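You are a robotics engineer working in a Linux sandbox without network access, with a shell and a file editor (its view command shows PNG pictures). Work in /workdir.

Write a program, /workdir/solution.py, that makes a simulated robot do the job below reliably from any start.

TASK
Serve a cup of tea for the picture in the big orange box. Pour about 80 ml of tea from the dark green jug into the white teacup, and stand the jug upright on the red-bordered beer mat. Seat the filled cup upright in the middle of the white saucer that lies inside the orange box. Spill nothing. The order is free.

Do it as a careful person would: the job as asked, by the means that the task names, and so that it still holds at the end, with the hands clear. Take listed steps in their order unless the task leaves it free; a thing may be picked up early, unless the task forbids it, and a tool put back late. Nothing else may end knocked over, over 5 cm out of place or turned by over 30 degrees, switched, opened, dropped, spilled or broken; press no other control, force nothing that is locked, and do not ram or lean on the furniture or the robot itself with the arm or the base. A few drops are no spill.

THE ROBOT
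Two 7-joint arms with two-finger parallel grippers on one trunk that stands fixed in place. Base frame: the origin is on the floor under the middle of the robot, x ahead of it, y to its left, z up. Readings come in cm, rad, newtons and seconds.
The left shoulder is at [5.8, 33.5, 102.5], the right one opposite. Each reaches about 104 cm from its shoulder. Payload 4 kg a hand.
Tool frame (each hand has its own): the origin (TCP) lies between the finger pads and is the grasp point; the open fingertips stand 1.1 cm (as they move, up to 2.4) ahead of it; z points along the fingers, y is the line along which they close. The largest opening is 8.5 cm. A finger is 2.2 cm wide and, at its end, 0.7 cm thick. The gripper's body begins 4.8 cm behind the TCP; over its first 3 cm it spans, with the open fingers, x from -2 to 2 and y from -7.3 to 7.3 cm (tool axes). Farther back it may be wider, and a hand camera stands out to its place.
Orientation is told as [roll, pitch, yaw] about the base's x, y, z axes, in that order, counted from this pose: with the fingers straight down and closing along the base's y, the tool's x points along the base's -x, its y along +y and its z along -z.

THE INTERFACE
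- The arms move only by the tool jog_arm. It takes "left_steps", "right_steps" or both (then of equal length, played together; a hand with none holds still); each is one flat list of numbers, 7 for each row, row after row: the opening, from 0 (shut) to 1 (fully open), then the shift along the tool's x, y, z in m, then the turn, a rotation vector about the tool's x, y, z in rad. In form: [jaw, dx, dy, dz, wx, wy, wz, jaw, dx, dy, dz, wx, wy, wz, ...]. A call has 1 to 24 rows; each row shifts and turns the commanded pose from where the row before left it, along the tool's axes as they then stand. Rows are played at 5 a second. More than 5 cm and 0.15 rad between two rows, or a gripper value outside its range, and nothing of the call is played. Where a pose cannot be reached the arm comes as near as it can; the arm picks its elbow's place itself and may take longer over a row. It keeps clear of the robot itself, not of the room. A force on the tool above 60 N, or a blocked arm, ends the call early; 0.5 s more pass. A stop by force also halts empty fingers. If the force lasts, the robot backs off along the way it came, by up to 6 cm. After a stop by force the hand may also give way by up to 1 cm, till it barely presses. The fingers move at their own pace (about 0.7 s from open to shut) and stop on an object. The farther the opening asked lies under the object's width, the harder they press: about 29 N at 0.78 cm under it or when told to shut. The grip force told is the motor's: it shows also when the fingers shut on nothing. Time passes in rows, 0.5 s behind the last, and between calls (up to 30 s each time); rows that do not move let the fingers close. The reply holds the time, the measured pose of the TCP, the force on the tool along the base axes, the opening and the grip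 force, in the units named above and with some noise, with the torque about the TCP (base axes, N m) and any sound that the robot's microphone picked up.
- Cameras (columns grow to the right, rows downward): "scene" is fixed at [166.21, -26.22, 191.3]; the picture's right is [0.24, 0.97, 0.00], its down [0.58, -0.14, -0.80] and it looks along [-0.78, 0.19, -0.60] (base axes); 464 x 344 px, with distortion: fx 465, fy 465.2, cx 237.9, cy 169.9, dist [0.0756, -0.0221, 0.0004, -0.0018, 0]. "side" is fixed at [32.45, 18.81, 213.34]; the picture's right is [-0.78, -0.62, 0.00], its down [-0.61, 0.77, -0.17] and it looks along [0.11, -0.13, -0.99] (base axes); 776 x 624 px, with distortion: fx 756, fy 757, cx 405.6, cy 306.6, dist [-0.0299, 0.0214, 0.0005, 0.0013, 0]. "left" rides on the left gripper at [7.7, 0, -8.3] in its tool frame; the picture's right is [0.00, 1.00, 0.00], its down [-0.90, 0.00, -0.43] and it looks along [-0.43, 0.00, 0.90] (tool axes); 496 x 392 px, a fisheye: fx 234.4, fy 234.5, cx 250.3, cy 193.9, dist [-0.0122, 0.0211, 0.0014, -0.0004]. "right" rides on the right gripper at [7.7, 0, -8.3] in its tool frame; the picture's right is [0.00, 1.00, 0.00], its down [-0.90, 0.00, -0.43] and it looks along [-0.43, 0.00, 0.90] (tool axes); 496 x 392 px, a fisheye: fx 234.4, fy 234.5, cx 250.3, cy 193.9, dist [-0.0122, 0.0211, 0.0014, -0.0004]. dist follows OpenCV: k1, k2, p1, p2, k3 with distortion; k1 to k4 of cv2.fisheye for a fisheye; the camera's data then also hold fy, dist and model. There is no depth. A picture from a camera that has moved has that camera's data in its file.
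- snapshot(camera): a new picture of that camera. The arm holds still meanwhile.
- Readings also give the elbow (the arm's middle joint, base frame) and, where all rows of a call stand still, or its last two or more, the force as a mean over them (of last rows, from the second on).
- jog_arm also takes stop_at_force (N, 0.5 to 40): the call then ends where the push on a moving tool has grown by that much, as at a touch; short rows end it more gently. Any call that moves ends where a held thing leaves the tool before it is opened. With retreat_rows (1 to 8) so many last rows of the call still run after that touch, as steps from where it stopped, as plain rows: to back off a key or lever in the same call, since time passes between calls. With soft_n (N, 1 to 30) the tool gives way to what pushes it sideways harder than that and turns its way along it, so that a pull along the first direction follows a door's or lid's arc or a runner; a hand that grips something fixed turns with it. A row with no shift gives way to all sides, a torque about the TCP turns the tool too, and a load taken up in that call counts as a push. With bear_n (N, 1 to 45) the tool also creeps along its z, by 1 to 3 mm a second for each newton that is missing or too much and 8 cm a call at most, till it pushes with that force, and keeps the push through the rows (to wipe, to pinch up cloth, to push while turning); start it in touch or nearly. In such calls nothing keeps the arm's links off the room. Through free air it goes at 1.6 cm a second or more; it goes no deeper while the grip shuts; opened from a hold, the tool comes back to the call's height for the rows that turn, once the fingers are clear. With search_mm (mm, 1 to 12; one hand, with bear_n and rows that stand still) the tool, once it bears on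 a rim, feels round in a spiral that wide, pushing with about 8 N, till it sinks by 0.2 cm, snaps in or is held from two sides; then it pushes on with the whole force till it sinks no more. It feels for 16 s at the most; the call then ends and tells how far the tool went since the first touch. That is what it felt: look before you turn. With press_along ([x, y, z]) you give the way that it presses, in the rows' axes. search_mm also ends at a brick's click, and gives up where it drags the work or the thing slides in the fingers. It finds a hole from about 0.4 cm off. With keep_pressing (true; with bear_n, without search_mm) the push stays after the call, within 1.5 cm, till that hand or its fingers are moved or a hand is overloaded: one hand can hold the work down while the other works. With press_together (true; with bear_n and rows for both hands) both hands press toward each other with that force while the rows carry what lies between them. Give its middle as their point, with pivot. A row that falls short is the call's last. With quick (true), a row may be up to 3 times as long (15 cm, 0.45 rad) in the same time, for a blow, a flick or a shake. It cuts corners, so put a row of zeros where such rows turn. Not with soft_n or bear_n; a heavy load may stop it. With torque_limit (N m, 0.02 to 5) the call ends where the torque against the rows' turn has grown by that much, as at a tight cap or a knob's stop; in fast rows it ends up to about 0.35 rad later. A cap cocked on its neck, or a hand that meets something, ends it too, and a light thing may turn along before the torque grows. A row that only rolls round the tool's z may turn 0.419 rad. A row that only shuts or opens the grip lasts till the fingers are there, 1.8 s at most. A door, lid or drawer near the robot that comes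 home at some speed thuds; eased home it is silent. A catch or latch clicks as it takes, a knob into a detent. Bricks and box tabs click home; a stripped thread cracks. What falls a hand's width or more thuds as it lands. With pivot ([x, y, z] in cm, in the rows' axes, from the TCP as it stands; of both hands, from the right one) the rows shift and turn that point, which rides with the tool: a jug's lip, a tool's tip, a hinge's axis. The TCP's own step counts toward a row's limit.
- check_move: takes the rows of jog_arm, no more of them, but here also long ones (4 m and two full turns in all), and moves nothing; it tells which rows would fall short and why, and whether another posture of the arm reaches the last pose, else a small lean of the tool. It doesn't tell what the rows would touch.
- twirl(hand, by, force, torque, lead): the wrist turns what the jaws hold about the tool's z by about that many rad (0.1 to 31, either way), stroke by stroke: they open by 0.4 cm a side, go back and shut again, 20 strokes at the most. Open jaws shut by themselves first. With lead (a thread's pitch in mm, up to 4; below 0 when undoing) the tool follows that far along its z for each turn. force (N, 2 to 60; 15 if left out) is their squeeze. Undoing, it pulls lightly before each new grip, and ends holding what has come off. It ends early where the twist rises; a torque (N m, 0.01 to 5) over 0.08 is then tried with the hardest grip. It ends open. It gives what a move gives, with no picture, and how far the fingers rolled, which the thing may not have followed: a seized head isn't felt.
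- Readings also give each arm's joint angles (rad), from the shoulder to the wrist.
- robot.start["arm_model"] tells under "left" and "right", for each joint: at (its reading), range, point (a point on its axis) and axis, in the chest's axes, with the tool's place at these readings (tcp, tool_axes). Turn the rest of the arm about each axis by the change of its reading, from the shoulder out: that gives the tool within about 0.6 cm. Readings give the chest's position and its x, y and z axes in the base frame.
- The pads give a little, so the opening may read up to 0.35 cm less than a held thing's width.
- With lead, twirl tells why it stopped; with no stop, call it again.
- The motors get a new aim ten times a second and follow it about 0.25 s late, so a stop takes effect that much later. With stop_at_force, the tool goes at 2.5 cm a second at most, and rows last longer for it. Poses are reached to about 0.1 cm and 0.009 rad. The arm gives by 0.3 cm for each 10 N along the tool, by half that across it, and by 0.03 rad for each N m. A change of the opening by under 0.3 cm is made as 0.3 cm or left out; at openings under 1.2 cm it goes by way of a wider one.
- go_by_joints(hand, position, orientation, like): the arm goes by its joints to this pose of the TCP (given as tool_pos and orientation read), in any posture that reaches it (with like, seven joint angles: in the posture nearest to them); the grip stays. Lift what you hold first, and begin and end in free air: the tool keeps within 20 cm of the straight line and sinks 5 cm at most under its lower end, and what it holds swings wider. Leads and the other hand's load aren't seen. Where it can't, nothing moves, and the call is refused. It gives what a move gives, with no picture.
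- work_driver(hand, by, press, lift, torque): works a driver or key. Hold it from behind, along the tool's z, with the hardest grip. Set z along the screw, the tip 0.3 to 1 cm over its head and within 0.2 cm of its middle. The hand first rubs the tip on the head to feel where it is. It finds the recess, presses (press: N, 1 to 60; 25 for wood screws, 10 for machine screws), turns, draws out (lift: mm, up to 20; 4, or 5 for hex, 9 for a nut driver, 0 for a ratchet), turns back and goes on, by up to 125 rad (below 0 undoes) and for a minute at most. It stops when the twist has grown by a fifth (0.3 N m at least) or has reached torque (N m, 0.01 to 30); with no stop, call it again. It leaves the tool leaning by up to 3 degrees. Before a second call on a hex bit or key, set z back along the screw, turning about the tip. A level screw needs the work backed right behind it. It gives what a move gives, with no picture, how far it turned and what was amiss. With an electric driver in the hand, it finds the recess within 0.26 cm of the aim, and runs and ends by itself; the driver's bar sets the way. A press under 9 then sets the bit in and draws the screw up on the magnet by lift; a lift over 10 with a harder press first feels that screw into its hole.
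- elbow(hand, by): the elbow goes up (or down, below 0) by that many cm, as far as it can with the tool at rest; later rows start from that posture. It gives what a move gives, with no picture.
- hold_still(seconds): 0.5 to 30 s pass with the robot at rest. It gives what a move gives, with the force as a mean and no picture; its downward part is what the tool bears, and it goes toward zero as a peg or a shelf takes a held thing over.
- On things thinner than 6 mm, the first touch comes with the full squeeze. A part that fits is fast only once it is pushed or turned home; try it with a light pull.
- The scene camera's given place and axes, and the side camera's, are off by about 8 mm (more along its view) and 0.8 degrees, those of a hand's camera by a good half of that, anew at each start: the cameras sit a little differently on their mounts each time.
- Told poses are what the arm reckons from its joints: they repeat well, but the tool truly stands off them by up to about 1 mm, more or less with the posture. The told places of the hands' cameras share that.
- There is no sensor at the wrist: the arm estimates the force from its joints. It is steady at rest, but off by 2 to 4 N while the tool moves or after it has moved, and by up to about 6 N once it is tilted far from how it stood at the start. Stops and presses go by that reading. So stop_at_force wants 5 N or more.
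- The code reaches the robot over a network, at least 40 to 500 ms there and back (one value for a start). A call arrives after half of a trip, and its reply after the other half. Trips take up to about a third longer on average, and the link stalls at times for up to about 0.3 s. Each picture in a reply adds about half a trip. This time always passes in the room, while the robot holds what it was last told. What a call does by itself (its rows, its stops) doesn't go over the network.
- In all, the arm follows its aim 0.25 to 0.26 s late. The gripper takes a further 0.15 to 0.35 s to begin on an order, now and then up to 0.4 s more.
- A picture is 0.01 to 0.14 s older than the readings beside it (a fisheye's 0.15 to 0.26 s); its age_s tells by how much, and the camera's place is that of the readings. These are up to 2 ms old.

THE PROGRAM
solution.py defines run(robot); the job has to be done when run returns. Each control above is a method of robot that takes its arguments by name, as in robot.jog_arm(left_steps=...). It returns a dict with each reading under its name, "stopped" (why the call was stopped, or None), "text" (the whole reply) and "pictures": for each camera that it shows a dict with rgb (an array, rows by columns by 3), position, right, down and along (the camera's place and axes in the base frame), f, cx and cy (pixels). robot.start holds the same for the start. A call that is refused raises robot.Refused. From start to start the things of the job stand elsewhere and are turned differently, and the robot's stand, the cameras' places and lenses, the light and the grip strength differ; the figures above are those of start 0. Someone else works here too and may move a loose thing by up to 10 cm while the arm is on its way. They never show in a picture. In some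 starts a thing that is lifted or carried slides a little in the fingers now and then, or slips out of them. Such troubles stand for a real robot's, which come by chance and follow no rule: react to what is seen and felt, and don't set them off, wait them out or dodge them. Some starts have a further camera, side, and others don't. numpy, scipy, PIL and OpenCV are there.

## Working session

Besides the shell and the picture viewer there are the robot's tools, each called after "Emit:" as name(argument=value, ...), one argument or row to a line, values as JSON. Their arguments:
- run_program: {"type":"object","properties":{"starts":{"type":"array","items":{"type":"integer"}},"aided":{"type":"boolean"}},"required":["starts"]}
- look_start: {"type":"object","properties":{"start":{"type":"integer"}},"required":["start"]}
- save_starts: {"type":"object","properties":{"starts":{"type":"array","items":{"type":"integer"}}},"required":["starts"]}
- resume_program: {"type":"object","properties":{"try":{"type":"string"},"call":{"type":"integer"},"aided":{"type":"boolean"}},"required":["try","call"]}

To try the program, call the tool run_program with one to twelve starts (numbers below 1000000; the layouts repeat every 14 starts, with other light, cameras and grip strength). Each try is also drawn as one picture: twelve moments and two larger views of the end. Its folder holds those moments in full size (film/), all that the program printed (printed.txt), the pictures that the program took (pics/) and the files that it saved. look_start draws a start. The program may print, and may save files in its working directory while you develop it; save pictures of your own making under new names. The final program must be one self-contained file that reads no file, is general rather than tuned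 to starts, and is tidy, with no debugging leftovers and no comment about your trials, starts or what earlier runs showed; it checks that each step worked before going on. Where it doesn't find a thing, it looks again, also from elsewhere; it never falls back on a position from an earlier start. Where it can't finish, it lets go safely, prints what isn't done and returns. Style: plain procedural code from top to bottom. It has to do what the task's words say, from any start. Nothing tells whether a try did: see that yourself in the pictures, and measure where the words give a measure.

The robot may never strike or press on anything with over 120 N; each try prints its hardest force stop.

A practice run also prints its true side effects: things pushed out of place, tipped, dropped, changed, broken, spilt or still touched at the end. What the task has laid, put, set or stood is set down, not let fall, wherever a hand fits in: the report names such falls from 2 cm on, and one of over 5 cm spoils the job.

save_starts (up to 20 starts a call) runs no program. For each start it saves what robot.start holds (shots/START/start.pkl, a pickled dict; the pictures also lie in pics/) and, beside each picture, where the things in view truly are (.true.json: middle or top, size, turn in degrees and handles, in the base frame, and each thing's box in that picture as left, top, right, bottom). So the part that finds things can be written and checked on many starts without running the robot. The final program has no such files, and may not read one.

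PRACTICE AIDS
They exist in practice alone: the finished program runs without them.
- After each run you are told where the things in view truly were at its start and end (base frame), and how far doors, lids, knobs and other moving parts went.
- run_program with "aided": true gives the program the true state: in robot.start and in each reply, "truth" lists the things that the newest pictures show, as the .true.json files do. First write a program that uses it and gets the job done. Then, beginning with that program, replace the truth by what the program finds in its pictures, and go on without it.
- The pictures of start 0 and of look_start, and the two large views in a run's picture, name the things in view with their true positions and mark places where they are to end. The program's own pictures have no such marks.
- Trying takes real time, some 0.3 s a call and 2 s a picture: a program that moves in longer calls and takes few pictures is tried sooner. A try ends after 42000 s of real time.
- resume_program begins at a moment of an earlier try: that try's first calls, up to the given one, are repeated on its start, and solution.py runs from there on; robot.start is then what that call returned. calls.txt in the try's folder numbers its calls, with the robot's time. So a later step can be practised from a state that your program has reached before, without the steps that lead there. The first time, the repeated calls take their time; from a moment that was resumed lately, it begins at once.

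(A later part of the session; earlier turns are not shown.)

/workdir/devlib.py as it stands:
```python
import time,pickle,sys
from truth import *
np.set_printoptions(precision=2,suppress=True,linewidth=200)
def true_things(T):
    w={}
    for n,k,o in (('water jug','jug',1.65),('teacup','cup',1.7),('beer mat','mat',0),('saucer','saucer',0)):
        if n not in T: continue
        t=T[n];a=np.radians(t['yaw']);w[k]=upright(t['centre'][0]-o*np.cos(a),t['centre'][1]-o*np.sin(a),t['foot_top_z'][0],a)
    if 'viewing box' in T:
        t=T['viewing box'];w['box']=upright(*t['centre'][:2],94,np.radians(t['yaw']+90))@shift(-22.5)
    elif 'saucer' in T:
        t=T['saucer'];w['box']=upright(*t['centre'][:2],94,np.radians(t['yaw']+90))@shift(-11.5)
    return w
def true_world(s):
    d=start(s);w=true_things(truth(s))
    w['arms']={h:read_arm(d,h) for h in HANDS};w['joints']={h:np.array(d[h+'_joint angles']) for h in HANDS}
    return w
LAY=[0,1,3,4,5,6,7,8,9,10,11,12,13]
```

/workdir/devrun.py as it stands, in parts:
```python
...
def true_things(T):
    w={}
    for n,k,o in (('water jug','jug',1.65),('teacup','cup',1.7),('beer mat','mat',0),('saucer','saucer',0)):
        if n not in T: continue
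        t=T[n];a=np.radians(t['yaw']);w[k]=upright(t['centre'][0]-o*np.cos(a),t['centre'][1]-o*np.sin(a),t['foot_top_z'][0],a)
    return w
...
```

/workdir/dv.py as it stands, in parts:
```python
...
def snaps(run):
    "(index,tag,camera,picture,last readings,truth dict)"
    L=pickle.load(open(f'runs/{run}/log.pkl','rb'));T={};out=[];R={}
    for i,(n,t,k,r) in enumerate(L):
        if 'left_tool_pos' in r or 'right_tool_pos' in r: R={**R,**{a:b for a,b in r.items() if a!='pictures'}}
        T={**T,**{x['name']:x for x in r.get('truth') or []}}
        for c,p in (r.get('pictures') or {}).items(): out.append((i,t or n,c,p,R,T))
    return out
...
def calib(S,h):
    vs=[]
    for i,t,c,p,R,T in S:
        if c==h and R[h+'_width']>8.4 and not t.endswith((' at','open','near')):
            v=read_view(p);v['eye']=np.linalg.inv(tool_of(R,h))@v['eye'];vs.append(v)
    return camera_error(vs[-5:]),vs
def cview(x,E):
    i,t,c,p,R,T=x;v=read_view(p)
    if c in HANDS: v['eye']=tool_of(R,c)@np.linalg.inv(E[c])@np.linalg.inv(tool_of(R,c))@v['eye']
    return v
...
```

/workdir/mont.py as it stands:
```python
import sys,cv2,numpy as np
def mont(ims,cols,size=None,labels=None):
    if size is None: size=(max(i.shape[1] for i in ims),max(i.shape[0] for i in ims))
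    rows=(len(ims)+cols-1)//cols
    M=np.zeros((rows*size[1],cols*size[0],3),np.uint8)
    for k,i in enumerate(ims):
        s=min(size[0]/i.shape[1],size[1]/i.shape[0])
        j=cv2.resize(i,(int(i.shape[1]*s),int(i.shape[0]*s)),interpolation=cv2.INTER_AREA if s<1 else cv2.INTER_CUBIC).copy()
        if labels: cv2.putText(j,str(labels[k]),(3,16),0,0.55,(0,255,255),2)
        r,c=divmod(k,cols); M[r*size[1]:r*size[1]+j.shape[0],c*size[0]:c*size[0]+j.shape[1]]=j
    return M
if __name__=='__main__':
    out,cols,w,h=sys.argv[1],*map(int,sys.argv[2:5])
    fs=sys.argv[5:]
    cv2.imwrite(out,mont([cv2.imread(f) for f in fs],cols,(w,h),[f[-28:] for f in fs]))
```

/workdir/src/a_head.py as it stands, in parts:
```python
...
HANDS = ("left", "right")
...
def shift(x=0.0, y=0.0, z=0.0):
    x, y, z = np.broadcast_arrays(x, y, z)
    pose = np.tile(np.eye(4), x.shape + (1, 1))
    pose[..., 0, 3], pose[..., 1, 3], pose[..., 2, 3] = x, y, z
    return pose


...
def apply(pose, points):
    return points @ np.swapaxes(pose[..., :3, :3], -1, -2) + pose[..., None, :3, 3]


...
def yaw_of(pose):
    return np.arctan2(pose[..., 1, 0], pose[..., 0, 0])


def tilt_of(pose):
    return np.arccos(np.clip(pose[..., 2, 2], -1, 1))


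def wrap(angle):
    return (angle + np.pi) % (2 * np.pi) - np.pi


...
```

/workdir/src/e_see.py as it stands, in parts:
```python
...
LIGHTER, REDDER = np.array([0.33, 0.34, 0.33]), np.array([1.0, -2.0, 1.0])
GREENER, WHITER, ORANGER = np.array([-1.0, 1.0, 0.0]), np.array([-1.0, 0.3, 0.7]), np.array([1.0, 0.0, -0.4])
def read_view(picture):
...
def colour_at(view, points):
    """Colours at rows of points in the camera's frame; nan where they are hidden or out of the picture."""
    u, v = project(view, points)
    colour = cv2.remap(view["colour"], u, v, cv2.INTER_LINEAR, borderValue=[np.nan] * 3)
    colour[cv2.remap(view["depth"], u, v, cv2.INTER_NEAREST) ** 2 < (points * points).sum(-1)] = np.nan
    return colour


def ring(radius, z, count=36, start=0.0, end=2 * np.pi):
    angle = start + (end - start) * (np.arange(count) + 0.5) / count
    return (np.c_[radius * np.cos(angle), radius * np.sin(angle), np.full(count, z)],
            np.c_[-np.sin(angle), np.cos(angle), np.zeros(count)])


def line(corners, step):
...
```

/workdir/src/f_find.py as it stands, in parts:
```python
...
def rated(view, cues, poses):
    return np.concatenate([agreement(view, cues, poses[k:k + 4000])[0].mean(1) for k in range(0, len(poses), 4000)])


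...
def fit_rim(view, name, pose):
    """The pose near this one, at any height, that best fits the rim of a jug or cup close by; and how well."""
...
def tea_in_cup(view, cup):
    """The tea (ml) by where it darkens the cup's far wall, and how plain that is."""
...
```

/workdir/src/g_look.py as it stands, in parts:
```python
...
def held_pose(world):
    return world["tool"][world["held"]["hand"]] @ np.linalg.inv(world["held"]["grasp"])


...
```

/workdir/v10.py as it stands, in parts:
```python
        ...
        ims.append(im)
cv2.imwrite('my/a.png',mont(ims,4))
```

```bash
cd /workdir && ls runs/016_start7 && cat > tl.py <<'E'
exec(open('dv.py').read())
L=pickle.load(open(f'runs/{sys.argv[1]}/log.pkl','rb'));a,b=(int(x) for x in (sys.argv[2:4] or (0,9999)));T={};t=0
for i,(n,tag,k,r,w) in enumerate(L[:-1]):
    T.update({x['name']:x for x in r.get('truth') or []});t=r.get('time_s',t)
    if not a<=i<b: continue
    o=''
    if n=='snapshot':
        W=true_things(T);v=L[i+1][4];held=(v.get('held') or {}).get('thing')
        for m in ('jug','cup','mat','saucer','box'):
            if m in v and m in W and m!=held: o+=' %s %.1f,%.1f,%d'%(m[0]+'?'*(m in v['lost']),*(v[m]-W[m])[:2,3],np.degrees(wrap(yaw_of(v[m])-yaw_of(W[m]))) if m in('jug','cup','box') else 0)
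        o+=' ml %.0f tip %.0f'%(v['ml'],np.degrees(v['tipped']))
        if held: o+=' slid %.1f w %.2f'%(v['held']['slid'],v['width'][v['hand']])
    if n=='snapshot' or r['stopped'] or len(sys.argv)>4: print(i,t,n[:4],tag,r['stopped'] or '',o)
E
python tl.py 016_start7 0 110 all; head -30 runs/016_start7/calls.txt | cut -c1-150
```

```text
calls.txt
film
film.png
log.pkl
pics
printed.txt
solution.py
0 0.0 star   
1 6.3 go_b survey/look_at/take_turn/park/travel/swing  
2 8.6 go_b survey/look_at/take_turn/park/travel/swing  
3 11.0 go_b survey/look_at/take_turn/park/travel/swing  
4 13.0 go_b survey/look_at/take_turn/park/travel/swing  
5 15.2 go_b survey/look_at/take_turn/park/travel/swing  
6 17.4 go_b survey/look_at/take_turn/park/travel/swing  
7 20.1 go_b survey/look_at/travel/swing  
8 22.9 go_b survey/look_at/travel/swing  
9 22.9 snap survey/look_at   j 0.4,0.6,15 c 0.2,0.3,-1 m 0.2,0.4,0 b -0.1,0.7,-1 ml 0 tip 0
10 27.6 go_b survey/look_at/travel/swing  
11 29.6 go_b survey/look_at/travel/swing  
12 31.7 go_b survey/look_at/travel/swing  
13 34.5 go_b survey/look_at/travel/swing  
14 37.4 go_b survey/look_at/travel/swing  
15 39.8 go_b survey/look_at/travel/swing  
16 39.8 snap survey/look_at   j 0.4,0.6,15 c 0.2,0.3,-1 m 0.2,0.4,0 s 0.3,-0.1,0 b 0.1,0.3,0 ml 0 tip 0
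17 46.1 go_b pick/travel/swing  
18 48.4 go_b pick/travel/swing  
19 51.1 go_b pick/travel/swing  
20 53.8 go_b pick/travel/swing  
21 56.1 go_b pick/travel/swing  
22 58.3 go_b pick/travel/swing  
23 60.5 go_b pick/travel/swing  
24 62.7 go_b pick/travel/swing  
25 62.7 snap pick   j -0.1,0.4,1 c 0.2,0.3,-1 m 0.2,0.4,0 s 0.3,-0.1,0 b 0.1,0.3,0 ml 0 tip 0
26 68.0 go_b pick/travel/swing  
27 68.0 snap pick   j -0.2,0.0,-2 c 0.2,0.3,-1 m 0.2,0.4,0 s 0.3,-0.1,0 b 0.1,0.3,0 ml 0 tip 0
28 71.1 jog_ pick  
29 74.1 jog_ pick  
30 74.1 snap pick   j 0.0,0.4,2 c 0.2,0.3,-1 m 0.2,0.4,0 s 0.3,-0.1,0 b 0.1,0.3,0 ml 0 tip 0
31 78.2 jog_ pick  
32 80.6 jog_ pick/set_jaw  
33 80.6 snap pick   c 0.2,0.3,-1 m 0.2,0.4,0 s 0.3,-0.1,0 b 0.1,0.3,0 ml 0 tip 0 slid 0.0 w 6.52
34 82.9 jog_ pick  
35 82.9 snap carry   c 0.2,0.3,-1 m 0.2,0.4,0 s 0.3,-0.1,0 b 0.1,0.3,0 ml 0 tip 0 slid 0.0 w 6.52
36 86.5 jog_ carry  
37 86.5 snap carry   c 0.2,0.3,-1 m 0.2,0.4,0 s 0.3,-0.1,0 b 0.1,0.3,0 ml 0 tip 0 slid 0.0 w 6.52
38 90.1 jog_ carry  
39 90.1 snap carry   c 0.2,0.3,-1 m 0.1,0.5,0 s 0.3,-0.1,0 b 0.1,0.3,0 ml 0 tip 0 slid 0.0 w 6.52
40 93.5 jog_ carry  
41 93.5 snap carry   c 0.2,0.3,-1 m 0.1,0.3,0 s 0.3,-0.1,0 b 0.1,0.3,0 ml 0 tip 0 slid 1.1 w 6.52
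42 97.5 jog_ let_go/set_down  
43 99.8 jog_ let_go/set_down/set_jaw  
44 102.8 jog_ let_go  
45 105.5 go_b survey/look_at/travel/swing  
46 105.5 snap survey/look_at   j 0.2,-0.1,-4 c 0.2,0.3,-1 m 0.1,0.3,0 s 0.3,-0.1,0 b 0.1,0.3,0 ml 0 tip 0
47 111.8 go_b pick/travel/swing  
48 113.9 go_b pick/travel/swing  
49 113.9 snap pick   j -0.1,-0.0,-2 c 0.3,0.3,-1 m 0.1,0.3,0 s 0.3,-0.1,0 b 0.1,0.3,0 ml 0 tip 0
50 116.6 jog_ pick  
51 119.8 jog_ pick  
52 119.8 snap pick   j 0.0,-0.1,0 c 0.3,0.3,-1 m 0.2,0.4,0 s 0.3,-0.1,0 b 0.1,0.3,0 ml 0 tip 0
53 123.7 jog_ pick  
54 126.1 jog_ pick/set_jaw  
55 126.1 snap pick   c 0.3,0.3,-1 m 0.2,0.5,0 s 0.3,-0.1,0 b 0.1,0.3,0 ml 0 tip 0 slid 0.0 w 6.52
56 128.5 jog_ pick  
57 128.5 snap carry   c 0.3,0.3,-1 m 0.2,0.4,0 s 0.3,-0.1,0 b 0.1,0.3,0 ml 0 tip 0 slid 0.0 w 6.52
58 131.9 jog_ carry  
59 131.9 snap carry   c 0.3,0.3,-1 m 0.1,0.3,0 s 0.3,-0.1,0 b 0.1,0.3,0 ml 0 tip 0 slid 0.0 w 6.52
60 135.1 jog_ carry  
61 135.1 snap carry   c 0.4,0.3,-2 m 0.0,0.2,0 s 0.3,-0.1,0 b 0.1,0.3,0 ml 0 tip 0 slid 0.0 w 6.52
62 138.2 jog_ carry  
63 138.2 snap carry   c 0.2,0.1,-2 m -0.1,0.1,0 s 0.3,-0.1,0 b 0.1,0.3,0 ml 0 tip 0 slid 0.0 w 6.52
64 141.2 jog_ carry  
65 141.2 snap carry   c 0.1,0.1,-1 m -0.2,0.1,0 s 0.3,-0.1,0 b 0.1,0.3,0 ml 0 tip 0 slid 0.0 w 6.52
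66 144.2 jog_ carry  
67 144.2 snap carry   c 0.1,0.0,-1 m -0.2,0.1,0 s 0.3,-0.1,0 b 0.1,0.3,0 ml 0 tip 0 slid 0.0 w 6.52
68 147.3 jog_ carry  
69 147.3 snap carry   c 0.0,0.1,-1 m -0.3,0.1,0 s 0.3,-0.1,0 b 0.1,0.3,0 ml 0 tip 0 slid 0.0 w 6.52
70 151.5 jog_ pour/tip_jug  
71 151.5 snap pour   c 0.1,0.1,-1 m -0.3,0.1,0 s 0.3,-0.1,0 b 0.1,0.3,0 ml 0 tip 30 slid 0.0 w 6.52
72 154.6 jog_ pour/tip_jug  
73 157.5 hold pour  
74 157.5 snap pour   c 0.1,0.1,0 m -0.4,0.1,0 s 0.3,-0.1,0 b 0.1,0.3,0 ml 0 tip 35 slid 0.0 w 6.52
75 160.4 jog_ pour/tip_jug  
76 163.2 hold pour  
77 163.2 snap pour   c 0.1,0.1,0 m -0.4,0.1,0 s 0.3,-0.1,0 b 0.1,0.3,0 ml 0 tip 40 slid 0.0 w 6.52
78 166.3 jog_ pour/tip_jug  
79 169.1 hold pour  
80 169.1 snap pour   c 0.1,0.1,1 m -0.3,0.1,0 s 0.3,-0.1,0 b 0.1,0.3,0 ml 0 tip 44 slid 0.0 w 6.52
81 172.3 jog_ pour/tip_jug  
82 175.1 hold pour  
83 175.1 snap pour   c 0.1,0.1,3 m -0.3,0.1,0 s 0.3,-0.1,0 b 0.1,0.3,0 ml 0 tip 49 slid 0.0 w 6.52
84 178.3 jog_ pour/tip_jug  
85 181.1 hold pour  
86 181.1 snap pour   c 0.1,0.1,60 m -0.2,0.1,0 s 0.3,-0.1,0 b 0.1,0.3,0 ml 0 tip 54 slid 0.0 w 6.52
87 184.0 jog_ pour/tip_jug  
88 186.8 hold pour  
89 186.8 snap pour   c 0.1,0.2,1 m -0.2,0.2,0 s 0.3,-0.1,0 b 0.1,0.3,0 ml 0 tip 59 slid 0.0 w 6.52
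90 190.0 jog_ pour/tip_jug  
91 192.8 hold pour  
92 192.8 snap pour   c 0.1,0.1,1 m -0.2,0.1,0 s 0.3,-0.1,0 b 0.1,0.3,0 ml 0 tip 64 slid 0.0 w 6.52
93 196.0 jog_ pour/tip_jug  
94 198.8 hold pour  
95 198.8 snap pour   c 0.2,0.2,1 m -0.2,0.1,0 s 0.3,-0.1,0 b 0.1,0.3,0 ml 0 tip 69 slid 0.0 w 6.52
96 201.7 jog_ pour/tip_jug  
97 204.5 hold pour  
98 204.5 snap pour   c 0.3,0.2,1 m -0.2,0.1,0 s 0.3,-0.1,0 b 0.1,0.3,0 ml 0 tip 74 slid 0.0 w 6.52
99 207.7 jog_ pour/tip_jug  
100 210.5 hold pour  
101 210.5 snap pour   c 0.4,0.2,-1 m -0.2,0.1,0 s 0.3,-0.1,0 b 0.1,0.3,0 ml 0 tip 79 slid 0.0 w 6.52
102 213.7 jog_ pour/tip_jug  
103 216.6 hold pour  
104 216.6 snap pour   c 0.4,0.2,0 m -0.1,0.1,0 s 0.3,-0.1,0 b 0.1,0.3,0 ml 0 tip 83 slid 0.0 w 6.52
105 219.6 jog_ pour/tip_jug  
106 222.4 hold pour  
107 222.4 snap pour   c 0.4,0.2,0 m -0.3,0.1,0 s 0.3,-0.1,0 b 0.1,0.3,0 ml 0 tip 86 slid 0.0 w 6.52
108 225.1 jog_ pour/tip_jug  
109 227.9 hold pour  
1 6.3 s go_by_joints
2 8.6 s go_by_joints
3 11.0 s go_by_joints
4 13.0 s go_by_joints
5 15.2 s go_by_joints
6 17.4 s go_by_joints
7 20.1 s go_by_joints
8 22.9 s go_by_joints
9 23.2 s snapshot
10 27.6 s go_by_joints
11 29.6 s go_by_joints
12 31.7 s go_by_joints
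13 34.5 s go_by_joints
14 37.4 s go_by_joints
15 39.8 s go_by_joints
16 40.1 s snapshot
17 46.1 s go_by_joints
18 48.4 s go_by_joints
19 51.1 s go_by_joints
20 53.8 s go_by_joints
21 56.1 s go_by_joints
22 58.3 s go_by_joints
23 60.5 s go_by_joints
24 62.7 s go_by_joints
25 63.1 s snapshot
26 68.0 s go_by_joints
27 68.3 s snapshot
28 71.1 s jog_arm
29 74.1 s jog_arm
30 74.5 s snapshot
```

```bash
cd /workdir && cat >> dv.py <<'E'
def load(run):
    "snapshots: (index,tag,view corrected,picture,world before,world after,true things)"
    L=pickle.load(open(f'runs/{run}/log.pkl','rb'));T={};out=[]
    for i,(n,tag,k,r,w) in enumerate(L[:-1]):
        T.update({x['name']:x for x in r.get('truth') or []})
        if n=='snapshot':
            c=k['camera'];p=r['pictures'][c];v=read_view(p);a=L[i+1][4]
            if c in HANDS: v['eye']=v['eye']@np.linalg.inv(a['seat'][c])@a['true_seat'][c]
            out.append((i,tag,v,p,w,a,true_things(T)))
    return out
E
cat > lv.py <<'E'
exec(open('dv.py').read())
ims=[]
for run in sys.argv[1:]:
  S=[x for x in load(run) if x[1]=='pour'][:15]
  for i,tag,v,p,w,a,W in S:
        ml,pl=tea_in_cup(v,a['cup']);P,_=fit_rim(v,'cup',a['cup'])
        L=np.linalg.inv(P)@v['eye'];a0=np.arctan2(-L[1,3],-L[0,3])
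        z=np.arange(7,-0.01,-0.04);ph=a0+np.linspace(-1.5,1.5,100);r=np.interp(z,[0.9,6.2],[3.55,3.7])
        X=np.stack(np.broadcast_arrays(r[:,None]*np.cos(ph),r[:,None]*np.sin(ph),z[:,None]),-1)
        col=np.exp(colour_at(v,apply(np.linalg.inv(v['eye'])@P,X)))-10
        im=(np.clip(np.nan_to_num(col)/np.nanpercentile(col,98),0,1)**0.7*255).astype(np.uint8)[...,::-1]
        im=cv2.resize(im,None,fx=1.05,fy=1.5)
        for k in range(8): cv2.line(im,(0,int((7-k)*37.5)),(8,int((7-k)*37.5)),(0,255,0),1)
        y=int((7-(ml/40+.5))*37.5);cv2.line(im,(85,y),(105,y),(255,255,0),1)
        cv2.putText(im,'%d t%d'%(i,np.degrees(tilt_of(held_pose(w)))),(2,14),0,.45,(0,255,255),1);cv2.putText(im,'%d %.2f'%(ml,pl),(2,30),0,.45,(0,255,255),1);ims.append(im)
  ims+=[np.zeros_like(im)]*(15-len(S))
cv2.imwrite('my/a.png',mont(ims,15))
E
python lv.py 016_start7 016_start5 016_start4; nproc; top -bn1 | head -12
```

```text
2
top - 06:41:14 up  6:52,  0 users,  load average: 0.08, 0.02, 0.01
Tasks: 78 total, 1 running, 77 sleep, 0 d-sleep, 0 stopped, 0 zombie
%Cpu(s):  0.0 us,  0.0 sy,  0.0 ni, 97.6 id,  2.4 wa,  0.0 hi,  0.0 si,  0.0 st 
MiB Mem :   3984.7 total,   3102.4 free,    614.5 used,    489.1 buff/cache     
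MiB Swap:      0.0 total,      0.0 free,      0.0 used.   3370.2 avail Mem 

  PID USER      PR  NI    VIRT    RES    SHR S  %CPU  %MEM     TIME+ COMMAND
    1 root      10 -10   64884  12936   9960 S   0.0   0.3   0:58.48 process_a+
    2 root      20   0       0      0      0 S   0.0   0.0   0:00.00 kthreadd
    3 root      20   0       0      0      0 S   0.0   0.0   0:00.00 pool_work+
    4 root       0 -20       0      0      0 I   0.0   0.0   0:00.00 kworker/R+
    5 root       0 -20       0      0      0 I   0.0   0.0   0:00.00 kworker/R+
```

View /workdir/my/a.png

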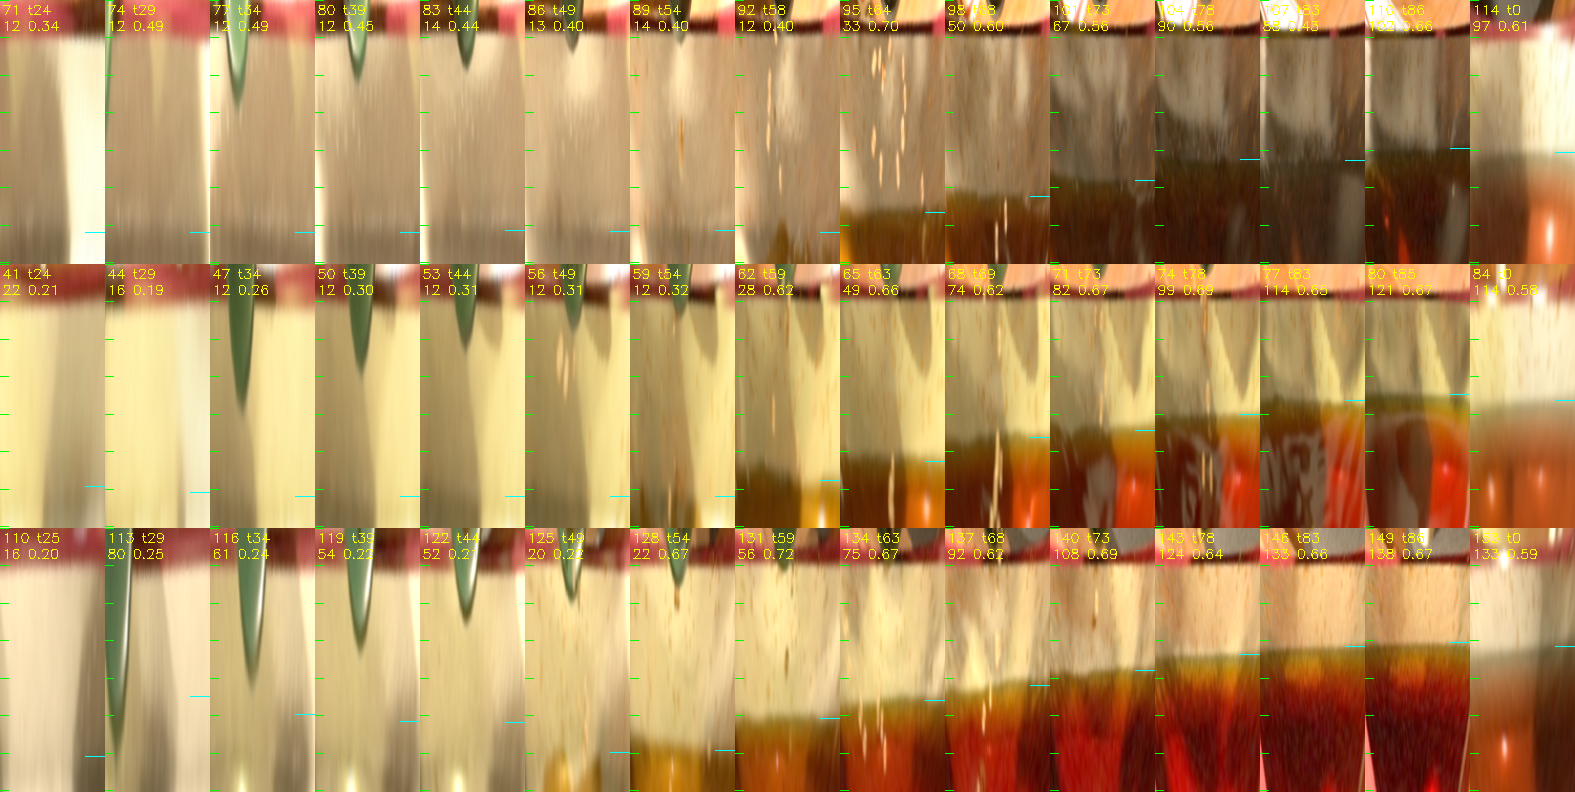

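```bash
cd /workdir; python tl.py 016_start7 110 290 | grep -v " pour " | cut -c1-150 | awk 'NR%1==0' | head -60; python tl.py 016_start5 | grep -B1 -A1 "?" | cut -c1-150
```

```text
115 240.1 snap carry   c -0.0,0.1,-1 m -0.5,0.1,0 s 0.3,-0.1,0 b 0.1,0.3,0 ml 0 tip 86 slid 0.0 w 6.52
117 244.2 snap carry   c 0.1,-0.0,-1 m 0.0,0.0,0 s 0.3,-0.1,0 b 0.1,0.3,0 ml 0 tip 86 slid 0.0 w 6.52
119 247.1 snap carry   c 0.2,-0.1,0 m 0.0,0.0,0 s 0.3,-0.1,0 b 0.1,0.3,0 ml 0 tip 86 slid 0.0 w 6.52
121 253.4 jog_ put/set_down stopped in row 15 (left hand): the force on the tool changed by as much as was asked; the commanded pose now lies on the r
124 258.6 snap put   j -0.1,0.2,-2 c 0.2,-0.0,0 m -0.2,-0.0,0 s 0.3,-0.1,0 b 0.1,0.3,0 ml 0 tip 86
126 263.3 snap pick   j -0.1,0.2,-1 c 0.2,-0.1,0 m -0.1,-0.1,0 s 0.3,-0.1,0 b 0.1,0.3,0 ml 0 tip 86
129 269.4 snap pick   j -0.1,-0.1,-1 c 0.3,-0.1,0 m -4.7,9.7,0 s 0.3,-0.1,0 b 0.1,0.3,0 ml 0 tip 86
132 275.9 snap pick   c 0.4,-0.2,0 m -4.7,9.7,0 s 0.3,-0.1,0 b 0.1,0.3,0 ml 0 tip 86 slid 0.0 w 6.48
134 278.5 snap carry   c 0.3,-0.2,0 m -4.7,9.7,0 s 0.3,-0.1,0 b 0.1,0.3,0 ml 0 tip 86 slid 0.0 w 6.48
136 281.9 snap carry   c 0.2,-0.1,-1 m -11.7,8.9,0 s 0.3,-0.1,0 b 0.1,0.3,0 ml 0 tip 86 slid 0.0 w 6.48
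138 285.2 snap carry   c 0.0,0.1,0 m -0.4,0.2,0 s 0.3,-0.1,0 b 0.1,0.3,0 ml 0 tip 86 slid 0.0 w 6.48
140 288.6 snap carry   c 0.0,0.1,0 m -0.2,0.2,0 s 0.3,-0.1,0 b 0.1,0.3,0 ml 0 tip 86 slid 0.0 w 6.48
141 288.6 snap carry   c 0.0,0.1,0 m -0.5,0.3,0 s 0.3,-0.1,0 b 0.1,0.3,0 ml 0 tip 86 slid 0.0 w 6.48
143 292.6 snap carry   c 0.1,-0.1,-1 m -0.1,0.1,0 s 0.3,-0.1,0 b 0.1,0.3,0 ml 0 tip 86 slid 0.0 w 6.48
145 295.4 snap carry   c 0.3,-0.1,0 m -0.1,0.1,0 s 0.3,-0.1,0 b 0.1,0.3,0 ml 0 tip 86 slid 0.0 w 6.48
147 301.3 jog_ put/set_down stopped in row 14 (left hand): the force on the tool changed by as much as was asked; the commanded pose now lies on the r
150 306.6 snap put   j -0.1,1.5,0 c 0.3,1.4,0 m -0.2,1.4,0 s 0.3,-0.1,0 b 0.1,0.3,0 ml 0 tip 86
152 311.4 snap pick   j -1.3,0.8,0 c -1.2,0.8,0 m -1.1,0.8,0 s 0.3,-0.1,0 b 0.1,0.3,0 ml 0 tip 86
155 317.4 snap pick   j -1.3,0.8,-4 c -1.3,0.8,0 m -1.1,0.8,0 s 0.3,-0.1,0 b 0.1,0.3,0 ml 0 tip 86
158 323.5 snap pick   c -1.2,0.9,-1 m -14.1,8.3,0 s 0.3,-0.1,0 b 0.1,0.3,0 ml 0 tip 86 slid 0.0 w 6.52
160 326.1 snap carry   c -1.2,0.9,0 m -14.1,8.1,0 s 0.3,-0.1,0 b 0.1,0.3,0 ml 0 tip 86 slid 0.0 w 6.52
161 331.2 jog_ let_go/set_down stopped in row 16 (left hand): the force on the tool changed by as much as was asked; the commanded pose now lies on th
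165 339.1 snap survey/look_at   j -0.9,-0.0,0 c -1.2,0.9,0 m -14.1,8.1,0 s 0.3,-0.1,0 b 0.1,0.1,0 ml 0 tip 86
167 346.5 snap pick   j -0.4,1.7,-4 c -0.1,1.6,0 m -14.1,8.1,0 s 0.3,-0.1,0 b 0.1,0.1,0 ml 0 tip 86
169 351.6 snap pick   j 0.1,1.4,0 c 0.2,1.3,-1 m -11.4,10.9,0 s 0.3,-0.1,0 b 0.1,0.1,0 ml 0 tip 86
172 357.9 snap pick   j -0.3,1.5,0 c 0.2,1.3,-1 m -11.4,10.9,0 s 0.3,-0.1,0 b 0.1,0.1,0 ml 0 tip 86
175 364.3 snap pick   c 0.3,1.2,0 m -11.4,10.9,0 s 0.3,-0.1,0 b 0.1,0.1,0 ml 0 tip 86 slid 0.0 w 6.44
177 366.8 snap carry   c 0.2,1.2,0 m -11.4,10.9,0 s 0.3,-0.1,0 b 0.1,0.1,0 ml 0 tip 86 slid 0.0 w 6.40
179 370.5 snap carry   c 0.5,1.5,-1 m -0.2,1.8,0 s 0.3,-0.1,0 b 0.1,0.1,0 ml 0 tip 86 slid 0.0 w 6.40
181 373.7 snap carry   c 0.6,1.4,-1 m -0.2,1.8,0 s 0.3,-0.1,0 b 0.1,0.1,0 ml 0 tip 86 slid 0.0 w 6.40
183 376.8 snap carry   c 0.5,1.5,0 m -0.1,1.8,0 s 0.3,-0.1,0 b 0.1,0.1,0 ml 0 tip 86 slid 0.0 w 6.40
184 376.8 snap carry   c 0.4,1.5,0 m -0.1,1.8,0 s 0.3,-0.1,0 b 0.1,0.1,0 ml 0 tip 86 slid 0.0 w 6.40
186 380.9 snap carry   c 0.2,1.4,-2 m -0.6,1.7,0 s 0.3,-0.1,0 b 0.1,0.1,0 ml 0 tip 86 slid 0.0 w 6.40
188 384.3 snap carry   c -0.3,1.1,-2 m -0.9,1.3,0 s 0.3,-0.1,0 b 0.1,0.1,0 ml 0 tip 86 slid 0.0 w 6.40
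190 386.8 snap carry   c -0.2,1.0,-1 m -0.9,1.3,0 s 0.3,-0.1,0 b 0.1,0.1,0 ml 0 tip 86 slid 0.0 w 6.40
192 392.5 jog_ put/set_down stopped in row 13 (left hand): the force on the tool changed by as much as was asked; the commanded pose now lies on the r
195 397.8 snap put   j -0.1,0.4,-3 c 0.3,0.3,-1 m -0.1,0.3,0 s 0.3,-0.1,0 b 0.1,0.1,0 ml 0 tip 86
197 402.6 snap pick   j -0.2,0.3,-1 c 0.2,0.2,-1 m 0.0,0.1,0 s 0.3,-0.1,0 b 0.1,0.1,0 ml 0 tip 86
200 408.6 snap pick   j -0.1,0.4,-1 c 0.3,0.2,0 m 0.0,0.2,0 s 0.3,-0.1,0 b 0.1,0.1,0 ml 0 tip 86
203 414.6 snap pick   c 0.6,0.2,-1 m 0.0,0.2,0 s 0.3,-0.1,0 b 0.1,0.1,0 ml 0 tip 86 slid 0.0 w 6.52
205 417.1 snap carry   c 0.4,0.2,0 m 0.0,0.2,0 s 0.3,-0.1,0 b 0.1,0.1,0 ml 0 tip 86 slid 0.0 w 6.52
207 420.3 snap carry   c 0.3,0.1,-1 m -0.0,0.1,0 s 0.3,-0.1,0 b 0.1,0.1,0 ml 0 tip 86 slid 0.0 w 6.52
209 423.2 snap carry   c 0.4,0.2,-1 m 0.1,0.2,0 s 0.3,-0.1,0 b 0.1,0.1,0 ml 0 tip 86 slid 0.0 w 6.52
211 426.2 snap carry   c 0.3,0.2,0 m -0.1,0.3,0 s 0.3,-0.1,0 b 0.1,0.1,0 ml 0 tip 86 slid 0.0 w 6.52
212 426.2 snap carry   c 0.3,0.2,-1 m -0.1,0.3,0 s 0.3,-0.1,0 b 0.1,0.1,0 ml 0 tip 86 slid 0.0 w 6.52
214 430.3 snap carry   c 0.4,0.1,-1 m -0.0,0.2,0 s 0.3,-0.1,0 b 0.1,0.1,0 ml 0 tip 86 slid 0.0 w 6.52
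216 433.4 snap carry   c 0.5,0.1,-1 m -0.0,0.2,0 s 0.3,-0.1,0 b 0.1,0.1,0 ml 0 tip 86 slid 0.0 w 6.52
218 439.6 jog_ put/set_down stopped in row 16 (left hand): the force on the tool changed by as much as was asked; the commanded pose now lies on the r
221 444.9 snap put   j 0.2,-0.4,0 c 0.0,-0.1,-1 m 0.0,-0.1,0 s 0.3,-0.1,0 b 0.1,0.1,0 ml 0 tip 86
223 450.5 snap pick   j -0.3,-0.1,-4 c 0.0,-0.1,-1 m -0.0,-0.1,0 s 0.3,-0.1,0 b 0.1,0.1,0 ml 0 tip 86
226 456.9 snap pick   j 0.1,-0.3,0 c 0.0,-0.1,-1 m 11.9,-3.8,0 s 0.3,-0.1,0 b 0.1,0.1,0 ml 0 tip 86
229 463.3 snap pick   c 0.1,-0.1,0 m 11.9,-3.8,0 s 0.3,-0.1,0 b 0.1,0.1,0 ml 0 tip 86 slid 0.0 w 6.44
231 465.8 snap carry   c 0.1,-0.1,0 m 11.9,-3.8,0 s 0.3,-0.1,0 b 0.1,0.1,0 ml 0 tip 86 slid 0.0 w 6.44
233 469.3 snap carry   c -0.0,-0.1,0 m 10.9,-2.7,0 s 0.3,-0.1,0 b 0.1,0.1,0 ml 0 tip 86 slid 0.0 w 6.44
235 472.4 snap carry   c -0.2,-0.1,0 m -0.2,-0.2,0 s 0.3,-0.1,0 b 0.1,0.1,0 ml 0 tip 86 slid 0.0 w 6.44
237 474.8 snap carry   c -0.2,-0.1,0 m -0.2,-0.2,0 s 0.3,-0.1,0 b 0.1,0.1,0 ml 0 tip 86 slid 0.0 w 6.44
238 474.8 snap carry   c -0.2,-0.1,0 m -0.1,-0.2,0 s 0.3,-0.1,0 b 0.1,0.1,0 ml 0 tip 86 slid 0.0 w 6.44
240 478.6 snap carry   c -0.1,-0.1,-1 m -0.1,-0.3,0 s 0.3,-0.1,0 b 0.1,0.1,0 ml 0 tip 86 slid 0.0 w 6.44
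242 481.6 snap carry   c 0.1,-0.1,-2 m -0.0,-0.2,0 s 0.3,-0.1,0 b 0.1,0.1,0 ml 0 tip 86 slid 0.0 w 6.44
244 484.5 snap carry   c 0.2,-0.1,0 m -0.0,-0.2,0 s 0.3,-0.1,0 b 0.1,0.1,0 ml 0 tip 86 slid 0.0 w 6.44
147 273.9 snap carry   c -0.1,-0.1,0 m -0.6,0.4,0 s 0.5,-0.1,0 b 0.3,-0.2,0 ml 0 tip 86 slid 0.0 w 6.36
149 276.6 snap carry   c? -0.1,-0.1,0 m -0.9,0.4,0 s 0.5,-0.1,0 b 0.3,-0.2,0 ml 0 tip 86 slid 0.0 w 6.36
150 281.7 jog_ let_go/set_down stopped in row 19 (left hand): the force on the tool changed by as much as was asked; the commanded pose now lies on th
--
356 640.7 snap carry   c 0.4,0.2,0 m -1.3,0.5,0 s 0.5,-0.1,0 b 0.3,-0.2,0 ml 0 tip 86 slid 0.0 w 6.44
358 643.4 snap carry   c 0.4,0.2,0 m? -1.3,0.5,0 s 0.5,-0.1,0 b 0.3,-0.2,0 ml 0 tip 86 slid 0.0 w 6.44
359 648.6 jog_ let_go/set_down stopped in row 18 (left hand): the force on the tool changed by as much as was asked; the commanded pose now lies on th
```

```bash
cd /workdir && python tl.py 016_start4 | grep -v " pour " | cut -c1-140 | head -48; cat > lv2.py <<'E'
exec(open('dv.py').read())
def tea(view,cup):
    cup,_=fit_rim(view,'cup',cup);x, y = (np.linalg.inv(cup) @ view["eye"])[:2, 3]
    wall = ring(3.6, 0.0, 40, np.arctan2(-y, -x) - 1.1, np.arctan2(-y, -x) + 1.1)
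    levels = np.arange(0.8, 5.0, 0.02);o=''
    for cues in ([(wall,.1,-.1,LIGHTER,.3)],[(wall,.1,-.1,WHITER,.3)],[(wall,.1,-.1,WHITER+LIGHTER,.6)],[(wall,.2,-.2,WHITER+0.5*LIGHTER,.5)]):
        sc=rated(view,cues,cup@shift(z=levels));o+=' | %.2f %.2f'%(levels[sc.argmax()],sc.max())
    return o+' dz %.2f'%(cup[2,3]-94)
for run in ('011_start7','011_start8'):
    S=snaps(run);E={h:calib(S,h)[0] for h in HANDS}
    for x in S:
        if x[1] in('beside','tip 66 later','tip 70 later','righted','cup standoff','cup near','cup gripped'): print(run,x[1],tea(cview(x,E),true_things(x[5])['cup']))
for run in ('016_start7','016_start4'):
    for i,tag,v,p,w,a,W in [x for x in load(run) if x[1]=='pour'][:15]: print(i,tea(v,a['cup']))
E
python lv2.py
```

```text
12 30.4 snap survey/look_at   j 0.1,-0.6,-1 c 0.6,-0.4,-135 m 0.4,-0.4,0 b 1.4,-1.5,0 ml 0 tip 0
25 64.5 snap survey/look_at   j 0.1,-0.6,-1 c 0.6,-0.4,-135 m 0.4,-0.4,0 s 0.3,0.0,0 b 0.6,-0.6,0 ml 0 tip 0
32 95.4 snap pick   j -0.1,-0.2,0 c 0.4,-0.1,0 m -0.1,-0.1,0 s 0.3,0.0,0 b 0.6,-0.6,0 ml 0 tip 0
35 100.5 snap pick   j -0.1,-0.2,0 c 0.5,-0.0,0 m 0.1,0.1,0 s 0.3,0.0,0 b 0.6,-0.6,0 ml 0 tip 0
38 105.9 snap pick   c 0.5,-0.0,0 m 0.1,0.1,0 s 0.3,0.0,0 b 0.6,-0.6,0 ml 0 tip 0 slid 0.0 w 6.49
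40 108.1 snap carry   c 0.8,0.0,0 m 0.0,0.2,0 s 0.3,0.0,0 b 0.6,-0.6,0 ml 0 tip 0 slid 0.0 w 6.49
42 110.9 snap carry   c 0.8,0.0,0 m 0.1,0.2,0 s 0.3,0.0,0 b 0.6,-0.6,0 ml 0 tip 0 slid 0.0 w 6.49
44 116.1 jog_ put/set_down stopped in row 14 (left hand): the force on the tool changed by as much as was asked; the commanded pose now lies
47 121.1 snap put   j -0.1,-0.1,-2 c 0.8,0.0,0 m 0.1,-0.0,0 s 0.3,0.0,0 b 0.6,-0.6,0 ml 0 tip 0
49 134.7 snap pick   j -0.9,-0.3,-2 c -0.1,-0.3,1 m 0.1,-0.6,0 s 0.3,0.0,0 b 0.6,-0.6,0 ml 0 tip 0
52 141.1 snap pick   j -0.9,-0.3,-2 c -0.0,-0.2,-1 m 0.1,-0.4,0 s 0.3,0.0,0 b 0.6,-0.6,0 ml 0 tip 0
55 146.5 snap pick   j -0.9,-0.3,-2 m 0.1,-0.3,0 s 0.3,0.0,0 b 0.6,-0.6,0 ml 0 tip 0 slid 0.0 w 7.96
57 148.6 snap carry   j -0.9,-0.3,-2 m 0.0,-0.4,0 s 0.3,0.0,0 b 0.6,-0.6,0 ml 0 tip 0 slid 0.0 w 7.96
59 151.6 snap carry   j -0.9,-0.3,-2 m 0.1,-0.4,0 s 0.3,0.0,0 b 0.6,-0.6,0 ml 0 tip 0 slid 0.0 w 7.96
61 157.8 jog_ put/set_down stopped in row 15 (left hand): the force on the tool changed by as much as was asked; the commanded pose now lies
64 163.3 snap put   j -0.5,-0.1,114 c -0.0,-0.3,1 m 0.1,-0.4,0 s 0.3,0.0,0 b 0.6,-0.6,0 ml 0 tip 0
78 201.2 snap pick   j -0.1,-0.0,0 c -0.0,-0.3,1 m -0.1,0.7,0 s 0.3,0.0,0 b 0.6,-0.6,0 ml 0 tip 0
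94 245.9 snap pick   j -0.1,-0.4,0 c 0.3,0.0,-1 m 0.1,0.5,0 s 0.3,0.0,0 b 0.6,-0.6,0 ml 0 tip 0
97 251.0 snap pick   j -0.2,-0.1,-2 c 0.3,0.1,-1 m 0.1,0.5,0 s 0.3,0.0,0 b 0.6,-0.6,0 ml 0 tip 0
100 256.4 snap pick   c 0.3,0.0,0 m 0.0,0.5,0 s 0.3,0.0,0 b 0.6,-0.6,0 ml 0 tip 0 slid 0.0 w 6.39
102 258.3 snap carry   c 0.3,-0.0,0 m 0.0,0.5,0 s 0.3,0.0,0 b 0.6,-0.6,0 ml 0 tip 0 slid 0.0 w 6.39
104 261.2 snap carry   c 0.2,0.1,-2 m -0.1,0.7,0 s 0.3,0.0,0 b 0.6,-0.6,0 ml 0 tip 0 slid 0.0 w 6.39
106 263.8 snap carry   c 0.1,-0.1,0 m -0.3,0.7,0 s 0.3,0.0,0 b 0.6,-0.6,0 ml 0 tip 0 slid 0.0 w 6.39
108 266.3 snap carry   c 0.2,-0.3,0 m -0.2,0.5,0 s 0.3,0.0,0 b 0.6,-0.6,0 ml 0 tip 0 slid 0.0 w 6.39
154 354.6 snap carry   c 0.1,-0.3,1 m -0.3,0.5,0 s 0.3,0.0,0 b 0.6,-0.6,0 ml 0 tip 86 slid 0.0 w 6.39
156 357.9 snap carry   c 0.1,-0.0,0 m -0.2,1.0,0 s 0.3,0.0,0 b 0.6,-0.6,0 ml 0 tip 86 slid 0.0 w 6.39
158 360.6 snap carry   c 0.1,-0.0,0 m -0.2,1.0,0 s 0.3,0.0,0 b 0.6,-0.6,0 ml 0 tip 86 slid 0.0 w 6.39
160 363.6 snap carry   c 0.1,-0.0,0 m -0.2,1.0,0 s 0.3,0.0,0 b 0.6,-0.6,0 ml 0 tip 86 slid 0.0 w 6.39
162 369.5 jog_ put/set_down stopped in row 16 (right hand): the force on the tool changed by as much as was asked; the commanded pose now li
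165 374.5 snap put   j -0.2,-0.1,-1 c 0.1,-0.0,0 m -0.1,1.0,0 s 0.3,0.0,0 b 0.6,-0.6,0 ml 0 tip 86
167 380.6 snap pick   j -0.2,-0.0,-1 c 0.1,-0.0,0 m -0.1,1.1,0 s 0.3,0.0,0 b 0.6,-0.6,0 ml 0 tip 86
170 386.0 snap pick   j -0.1,-0.1,-1 c 0.1,-0.0,0 m 0.1,1.0,0 s 0.3,0.0,0 b 0.6,-0.6,0 ml 0 tip 86
173 391.8 snap pick   c 0.1,-0.0,0 m 0.1,1.0,0 s 0.3,0.0,0 b 0.6,-0.6,0 ml 0 tip 86 slid 0.0 w 6.44
175 394.1 snap carry   c 0.1,-0.0,0 m 0.1,1.0,0 s 0.3,0.0,0 b 0.6,-0.6,0 ml 0 tip 86 slid 0.0 w 6.44
176 399.2 jog_ let_go/set_down stopped in row 16 (right hand): the force on the tool changed by as much as was asked; the commanded pose now
181 408.1 snap survey/look_at   j -0.1,0.2,2 c 0.1,-0.0,0 m 0.1,1.0,0 s 0.3,0.0,0 b 0.6,-0.7,0 ml 0 tip 86
187 422.8 snap pick   j -0.2,-0.1,0 c 0.1,-0.0,0 m 0.3,0.8,0 s 0.3,0.0,0 b 0.6,-0.7,0 ml 0 tip 86
190 428.6 snap pick   j -0.1,-0.2,-1 c 0.1,-0.0,0 m 0.4,0.8,0 s 0.3,0.0,0 b 0.6,-0.7,0 ml 0 tip 86
193 434.5 snap pick   c 0.1,-0.0,0 m 0.4,0.8,0 s 0.3,0.0,0 b 0.6,-0.7,0 ml 0 tip 86 slid 0.0 w 6.44
195 436.8 snap carry   c 0.1,-0.0,0 m 0.4,0.9,0 s 0.3,0.0,0 b 0.6,-0.7,0 ml 0 tip 86 slid 0.0 w 6.44
197 439.9 snap carry   c 0.5,0.0,-1 m 0.3,0.8,0 s 0.3,0.0,0 b 0.6,-0.7,0 ml 0 tip 86 slid 0.0 w 6.44
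199 442.7 snap carry   c 0.4,-0.1,0 m 0.3,0.8,0 s 0.3,0.0,0 b 0.6,-0.7,0 ml 0 tip 86 slid 0.0 w 6.44
201 445.4 snap carry   c 0.3,-0.0,-1 m 0.3,0.8,0 s 0.3,0.0,0 b 0.6,-0.7,0 ml 0 tip 86 slid 0.0 w 6.44
203 448.3 snap carry   c 0.1,0.0,0 m 0.3,0.8,0 s 0.3,0.0,0 b 0.6,-0.7,0 ml 0 tip 86 slid 0.0 w 6.44
205 451.2 snap carry   c -0.0,-0.0,1 m -0.1,0.4,0 s 0.3,0.0,0 b 0.6,-0.7,0 ml 0 tip 86 slid 0.0 w 6.44
206 451.2 snap carry   c -0.1,-0.0,1 m -0.2,0.4,0 s 0.3,0.0,0 b 0.6,-0.7,0 ml 0 tip 86 slid 0.0 w 6.44
208 454.4 snap carry   c 0.2,-0.0,-2 m -0.1,0.5,0 s 0.3,0.0,0 b 0.6,-0.7,0 ml 0 tip 86 slid 0.0 w 6.44
210 457.1 snap carry   c 0.5,-0.2,-1 m 0.2,0.3,0 s 0.3,0.0,0 b 0.6,-0.7,0 ml 0 tip 86 slid 0.0 w 6.44
011_start7 beside  | 2.24 0.12 | 2.26 0.05 | 2.24 0.09 | 2.42 0.13 dz 0.20
011_start7 tip 66 later  | 1.44 0.61 | 1.46 0.52 | 1.44 0.57 | 1.34 0.62 dz -0.07
011_start7 tip 70 later  | 1.96 0.54 | 1.96 0.16 | 1.96 0.41 | 2.10 0.34 dz -0.01
011_start7 righted  | 1.96 0.62 | 1.46 0.45 | 1.94 0.53 | 1.72 0.60 dz 0.17
011_start7 cup standoff  | 1.96 0.56 | 1.28 0.38 | 1.92 0.47 | 1.68 0.56 dz 0.21
011_start7 cup near  | 2.00 0.60 | 1.26 0.43 | 1.96 0.51 | 1.62 0.59 dz 0.19
011_start7 cup gripped  | 1.96 0.64 | 1.18 0.43 | 1.90 0.55 | 1.54 0.62 dz 0.15
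011_start8 beside  | 1.58 0.10 | 2.42 0.02 | 1.60 0.06 | 1.72 0.08 dz 0.07
011_start8 tip 66 later  | 2.40 0.65 | 2.32 0.65 | 2.36 0.64 | 2.28 0.72 dz -0.06
011_start8 tip 70 later  | 2.74 0.65 | 2.66 0.65 | 2.72 0.65 | 2.62 0.72 dz -0.03
011_start8 righted  | 2.72 0.57 | 1.88 0.50 | 2.68 0.49 | 1.96 0.61 dz -0.03
011_start8 cup standoff  | 2.82 0.59 | 2.22 0.45 | 2.80 0.50 | 2.56 0.58 dz 0.37
011_start8 cup near  | 2.86 0.62 | 2.20 0.47 | 2.82 0.52 | 2.56 0.59 dz 0.35
011_start8 cup gripped  | 2.90 0.64 | 2.16 0.50 | 2.86 0.54 | 2.56 0.61 dz 0.34
71  | 0.80 0.34 | 0.80 0.06 | 0.80 0.23 | 1.12 0.21 dz -0.11
74  | 0.80 0.49 | 0.80 0.11 | 0.80 0.35 | 0.80 0.26 dz -0.13
77  | 0.80 0.49 | 0.80 0.09 | 0.80 0.35 | 0.96 0.25 dz -0.10
80  | 0.80 0.45 | 4.98 0.09 | 0.80 0.30 | 1.10 0.21 dz -0.12
83  | 0.86 0.43 | 4.70 0.07 | 0.84 0.29 | 1.16 0.20 dz -0.15
86  | 0.84 0.40 | 4.50 0.07 | 0.82 0.25 | 1.12 0.20 dz -0.21
89  | 0.86 0.40 | 1.68 0.07 | 0.84 0.25 | 1.16 0.20 dz -0.20
92  | 0.80 0.40 | 0.80 0.18 | 0.80 0.31 | 0.80 0.36 dz -0.22
95  | 1.34 0.70 | 1.28 0.65 | 1.32 0.68 | 1.22 0.70 dz -0.18
98  | 1.76 0.60 | 1.72 0.56 | 1.74 0.58 | 1.60 0.66 dz -0.14
101  | 2.18 0.56 | 2.08 0.49 | 2.10 0.52 | 2.00 0.61 dz -0.16
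104  | 2.74 0.56 | 2.66 0.47 | 2.72 0.52 | 2.58 0.56 dz -0.10
107  | 2.72 0.43 | 3.54 0.19 | 2.70 0.32 | 3.54 0.36 dz -0.02
110  | 3.06 0.66 | 2.96 0.55 | 3.00 0.60 | 2.88 0.64 dz 0.02
114  | 2.94 0.61 | 2.10 0.43 | 2.92 0.52 | 2.68 0.58 dz 0.07
110  | 0.96 0.20 | 4.16 0.03 | 0.94 0.12 | 1.38 0.13 dz 0.04
113  | 2.24 0.25 | 2.88 0.09 | 2.50 0.18 | 2.72 0.23 dz 0.09
116  | 2.04 0.24 | 4.08 0.10 | 2.12 0.17 | 1.88 0.18 dz 0.03
119  | 1.84 0.22 | 4.60 0.09 | 1.90 0.14 | 1.98 0.16 dz 0.05
122  | 1.80 0.21 | 4.98 0.06 | 1.92 0.13 | 1.80 0.16 dz 0.10
125  | 0.98 0.22 | 0.80 0.25 | 0.80 0.24 | 0.80 0.36 dz -0.03
128  | 1.08 0.67 | 1.02 0.70 | 1.06 0.68 | 1.14 0.73 dz -0.06
131  | 1.90 0.72 | 1.78 0.70 | 1.84 0.71 | 1.74 0.76 dz -0.12
134  | 2.38 0.67 | 2.32 0.66 | 2.36 0.66 | 2.26 0.71 dz -0.12
137  | 2.80 0.62 | 2.72 0.64 | 2.76 0.63 | 2.74 0.72 dz -0.14
140  | 3.20 0.69 | 3.14 0.66 | 3.18 0.67 | 3.08 0.72 dz -0.13
143  | 3.64 0.64 | 3.46 0.61 | 3.58 0.60 | 3.46 0.70 dz -0.07
146  | 3.84 0.66 | 3.74 0.55 | 3.82 0.60 | 3.66 0.66 dz -0.04
149  | 3.94 0.67 | 3.86 0.54 | 3.92 0.61 | 3.80 0.66 dz -0.03
153  | 3.82 0.59 | 3.18 0.47 | 3.80 0.49 | 2.98 0.59 dz -0.02
```

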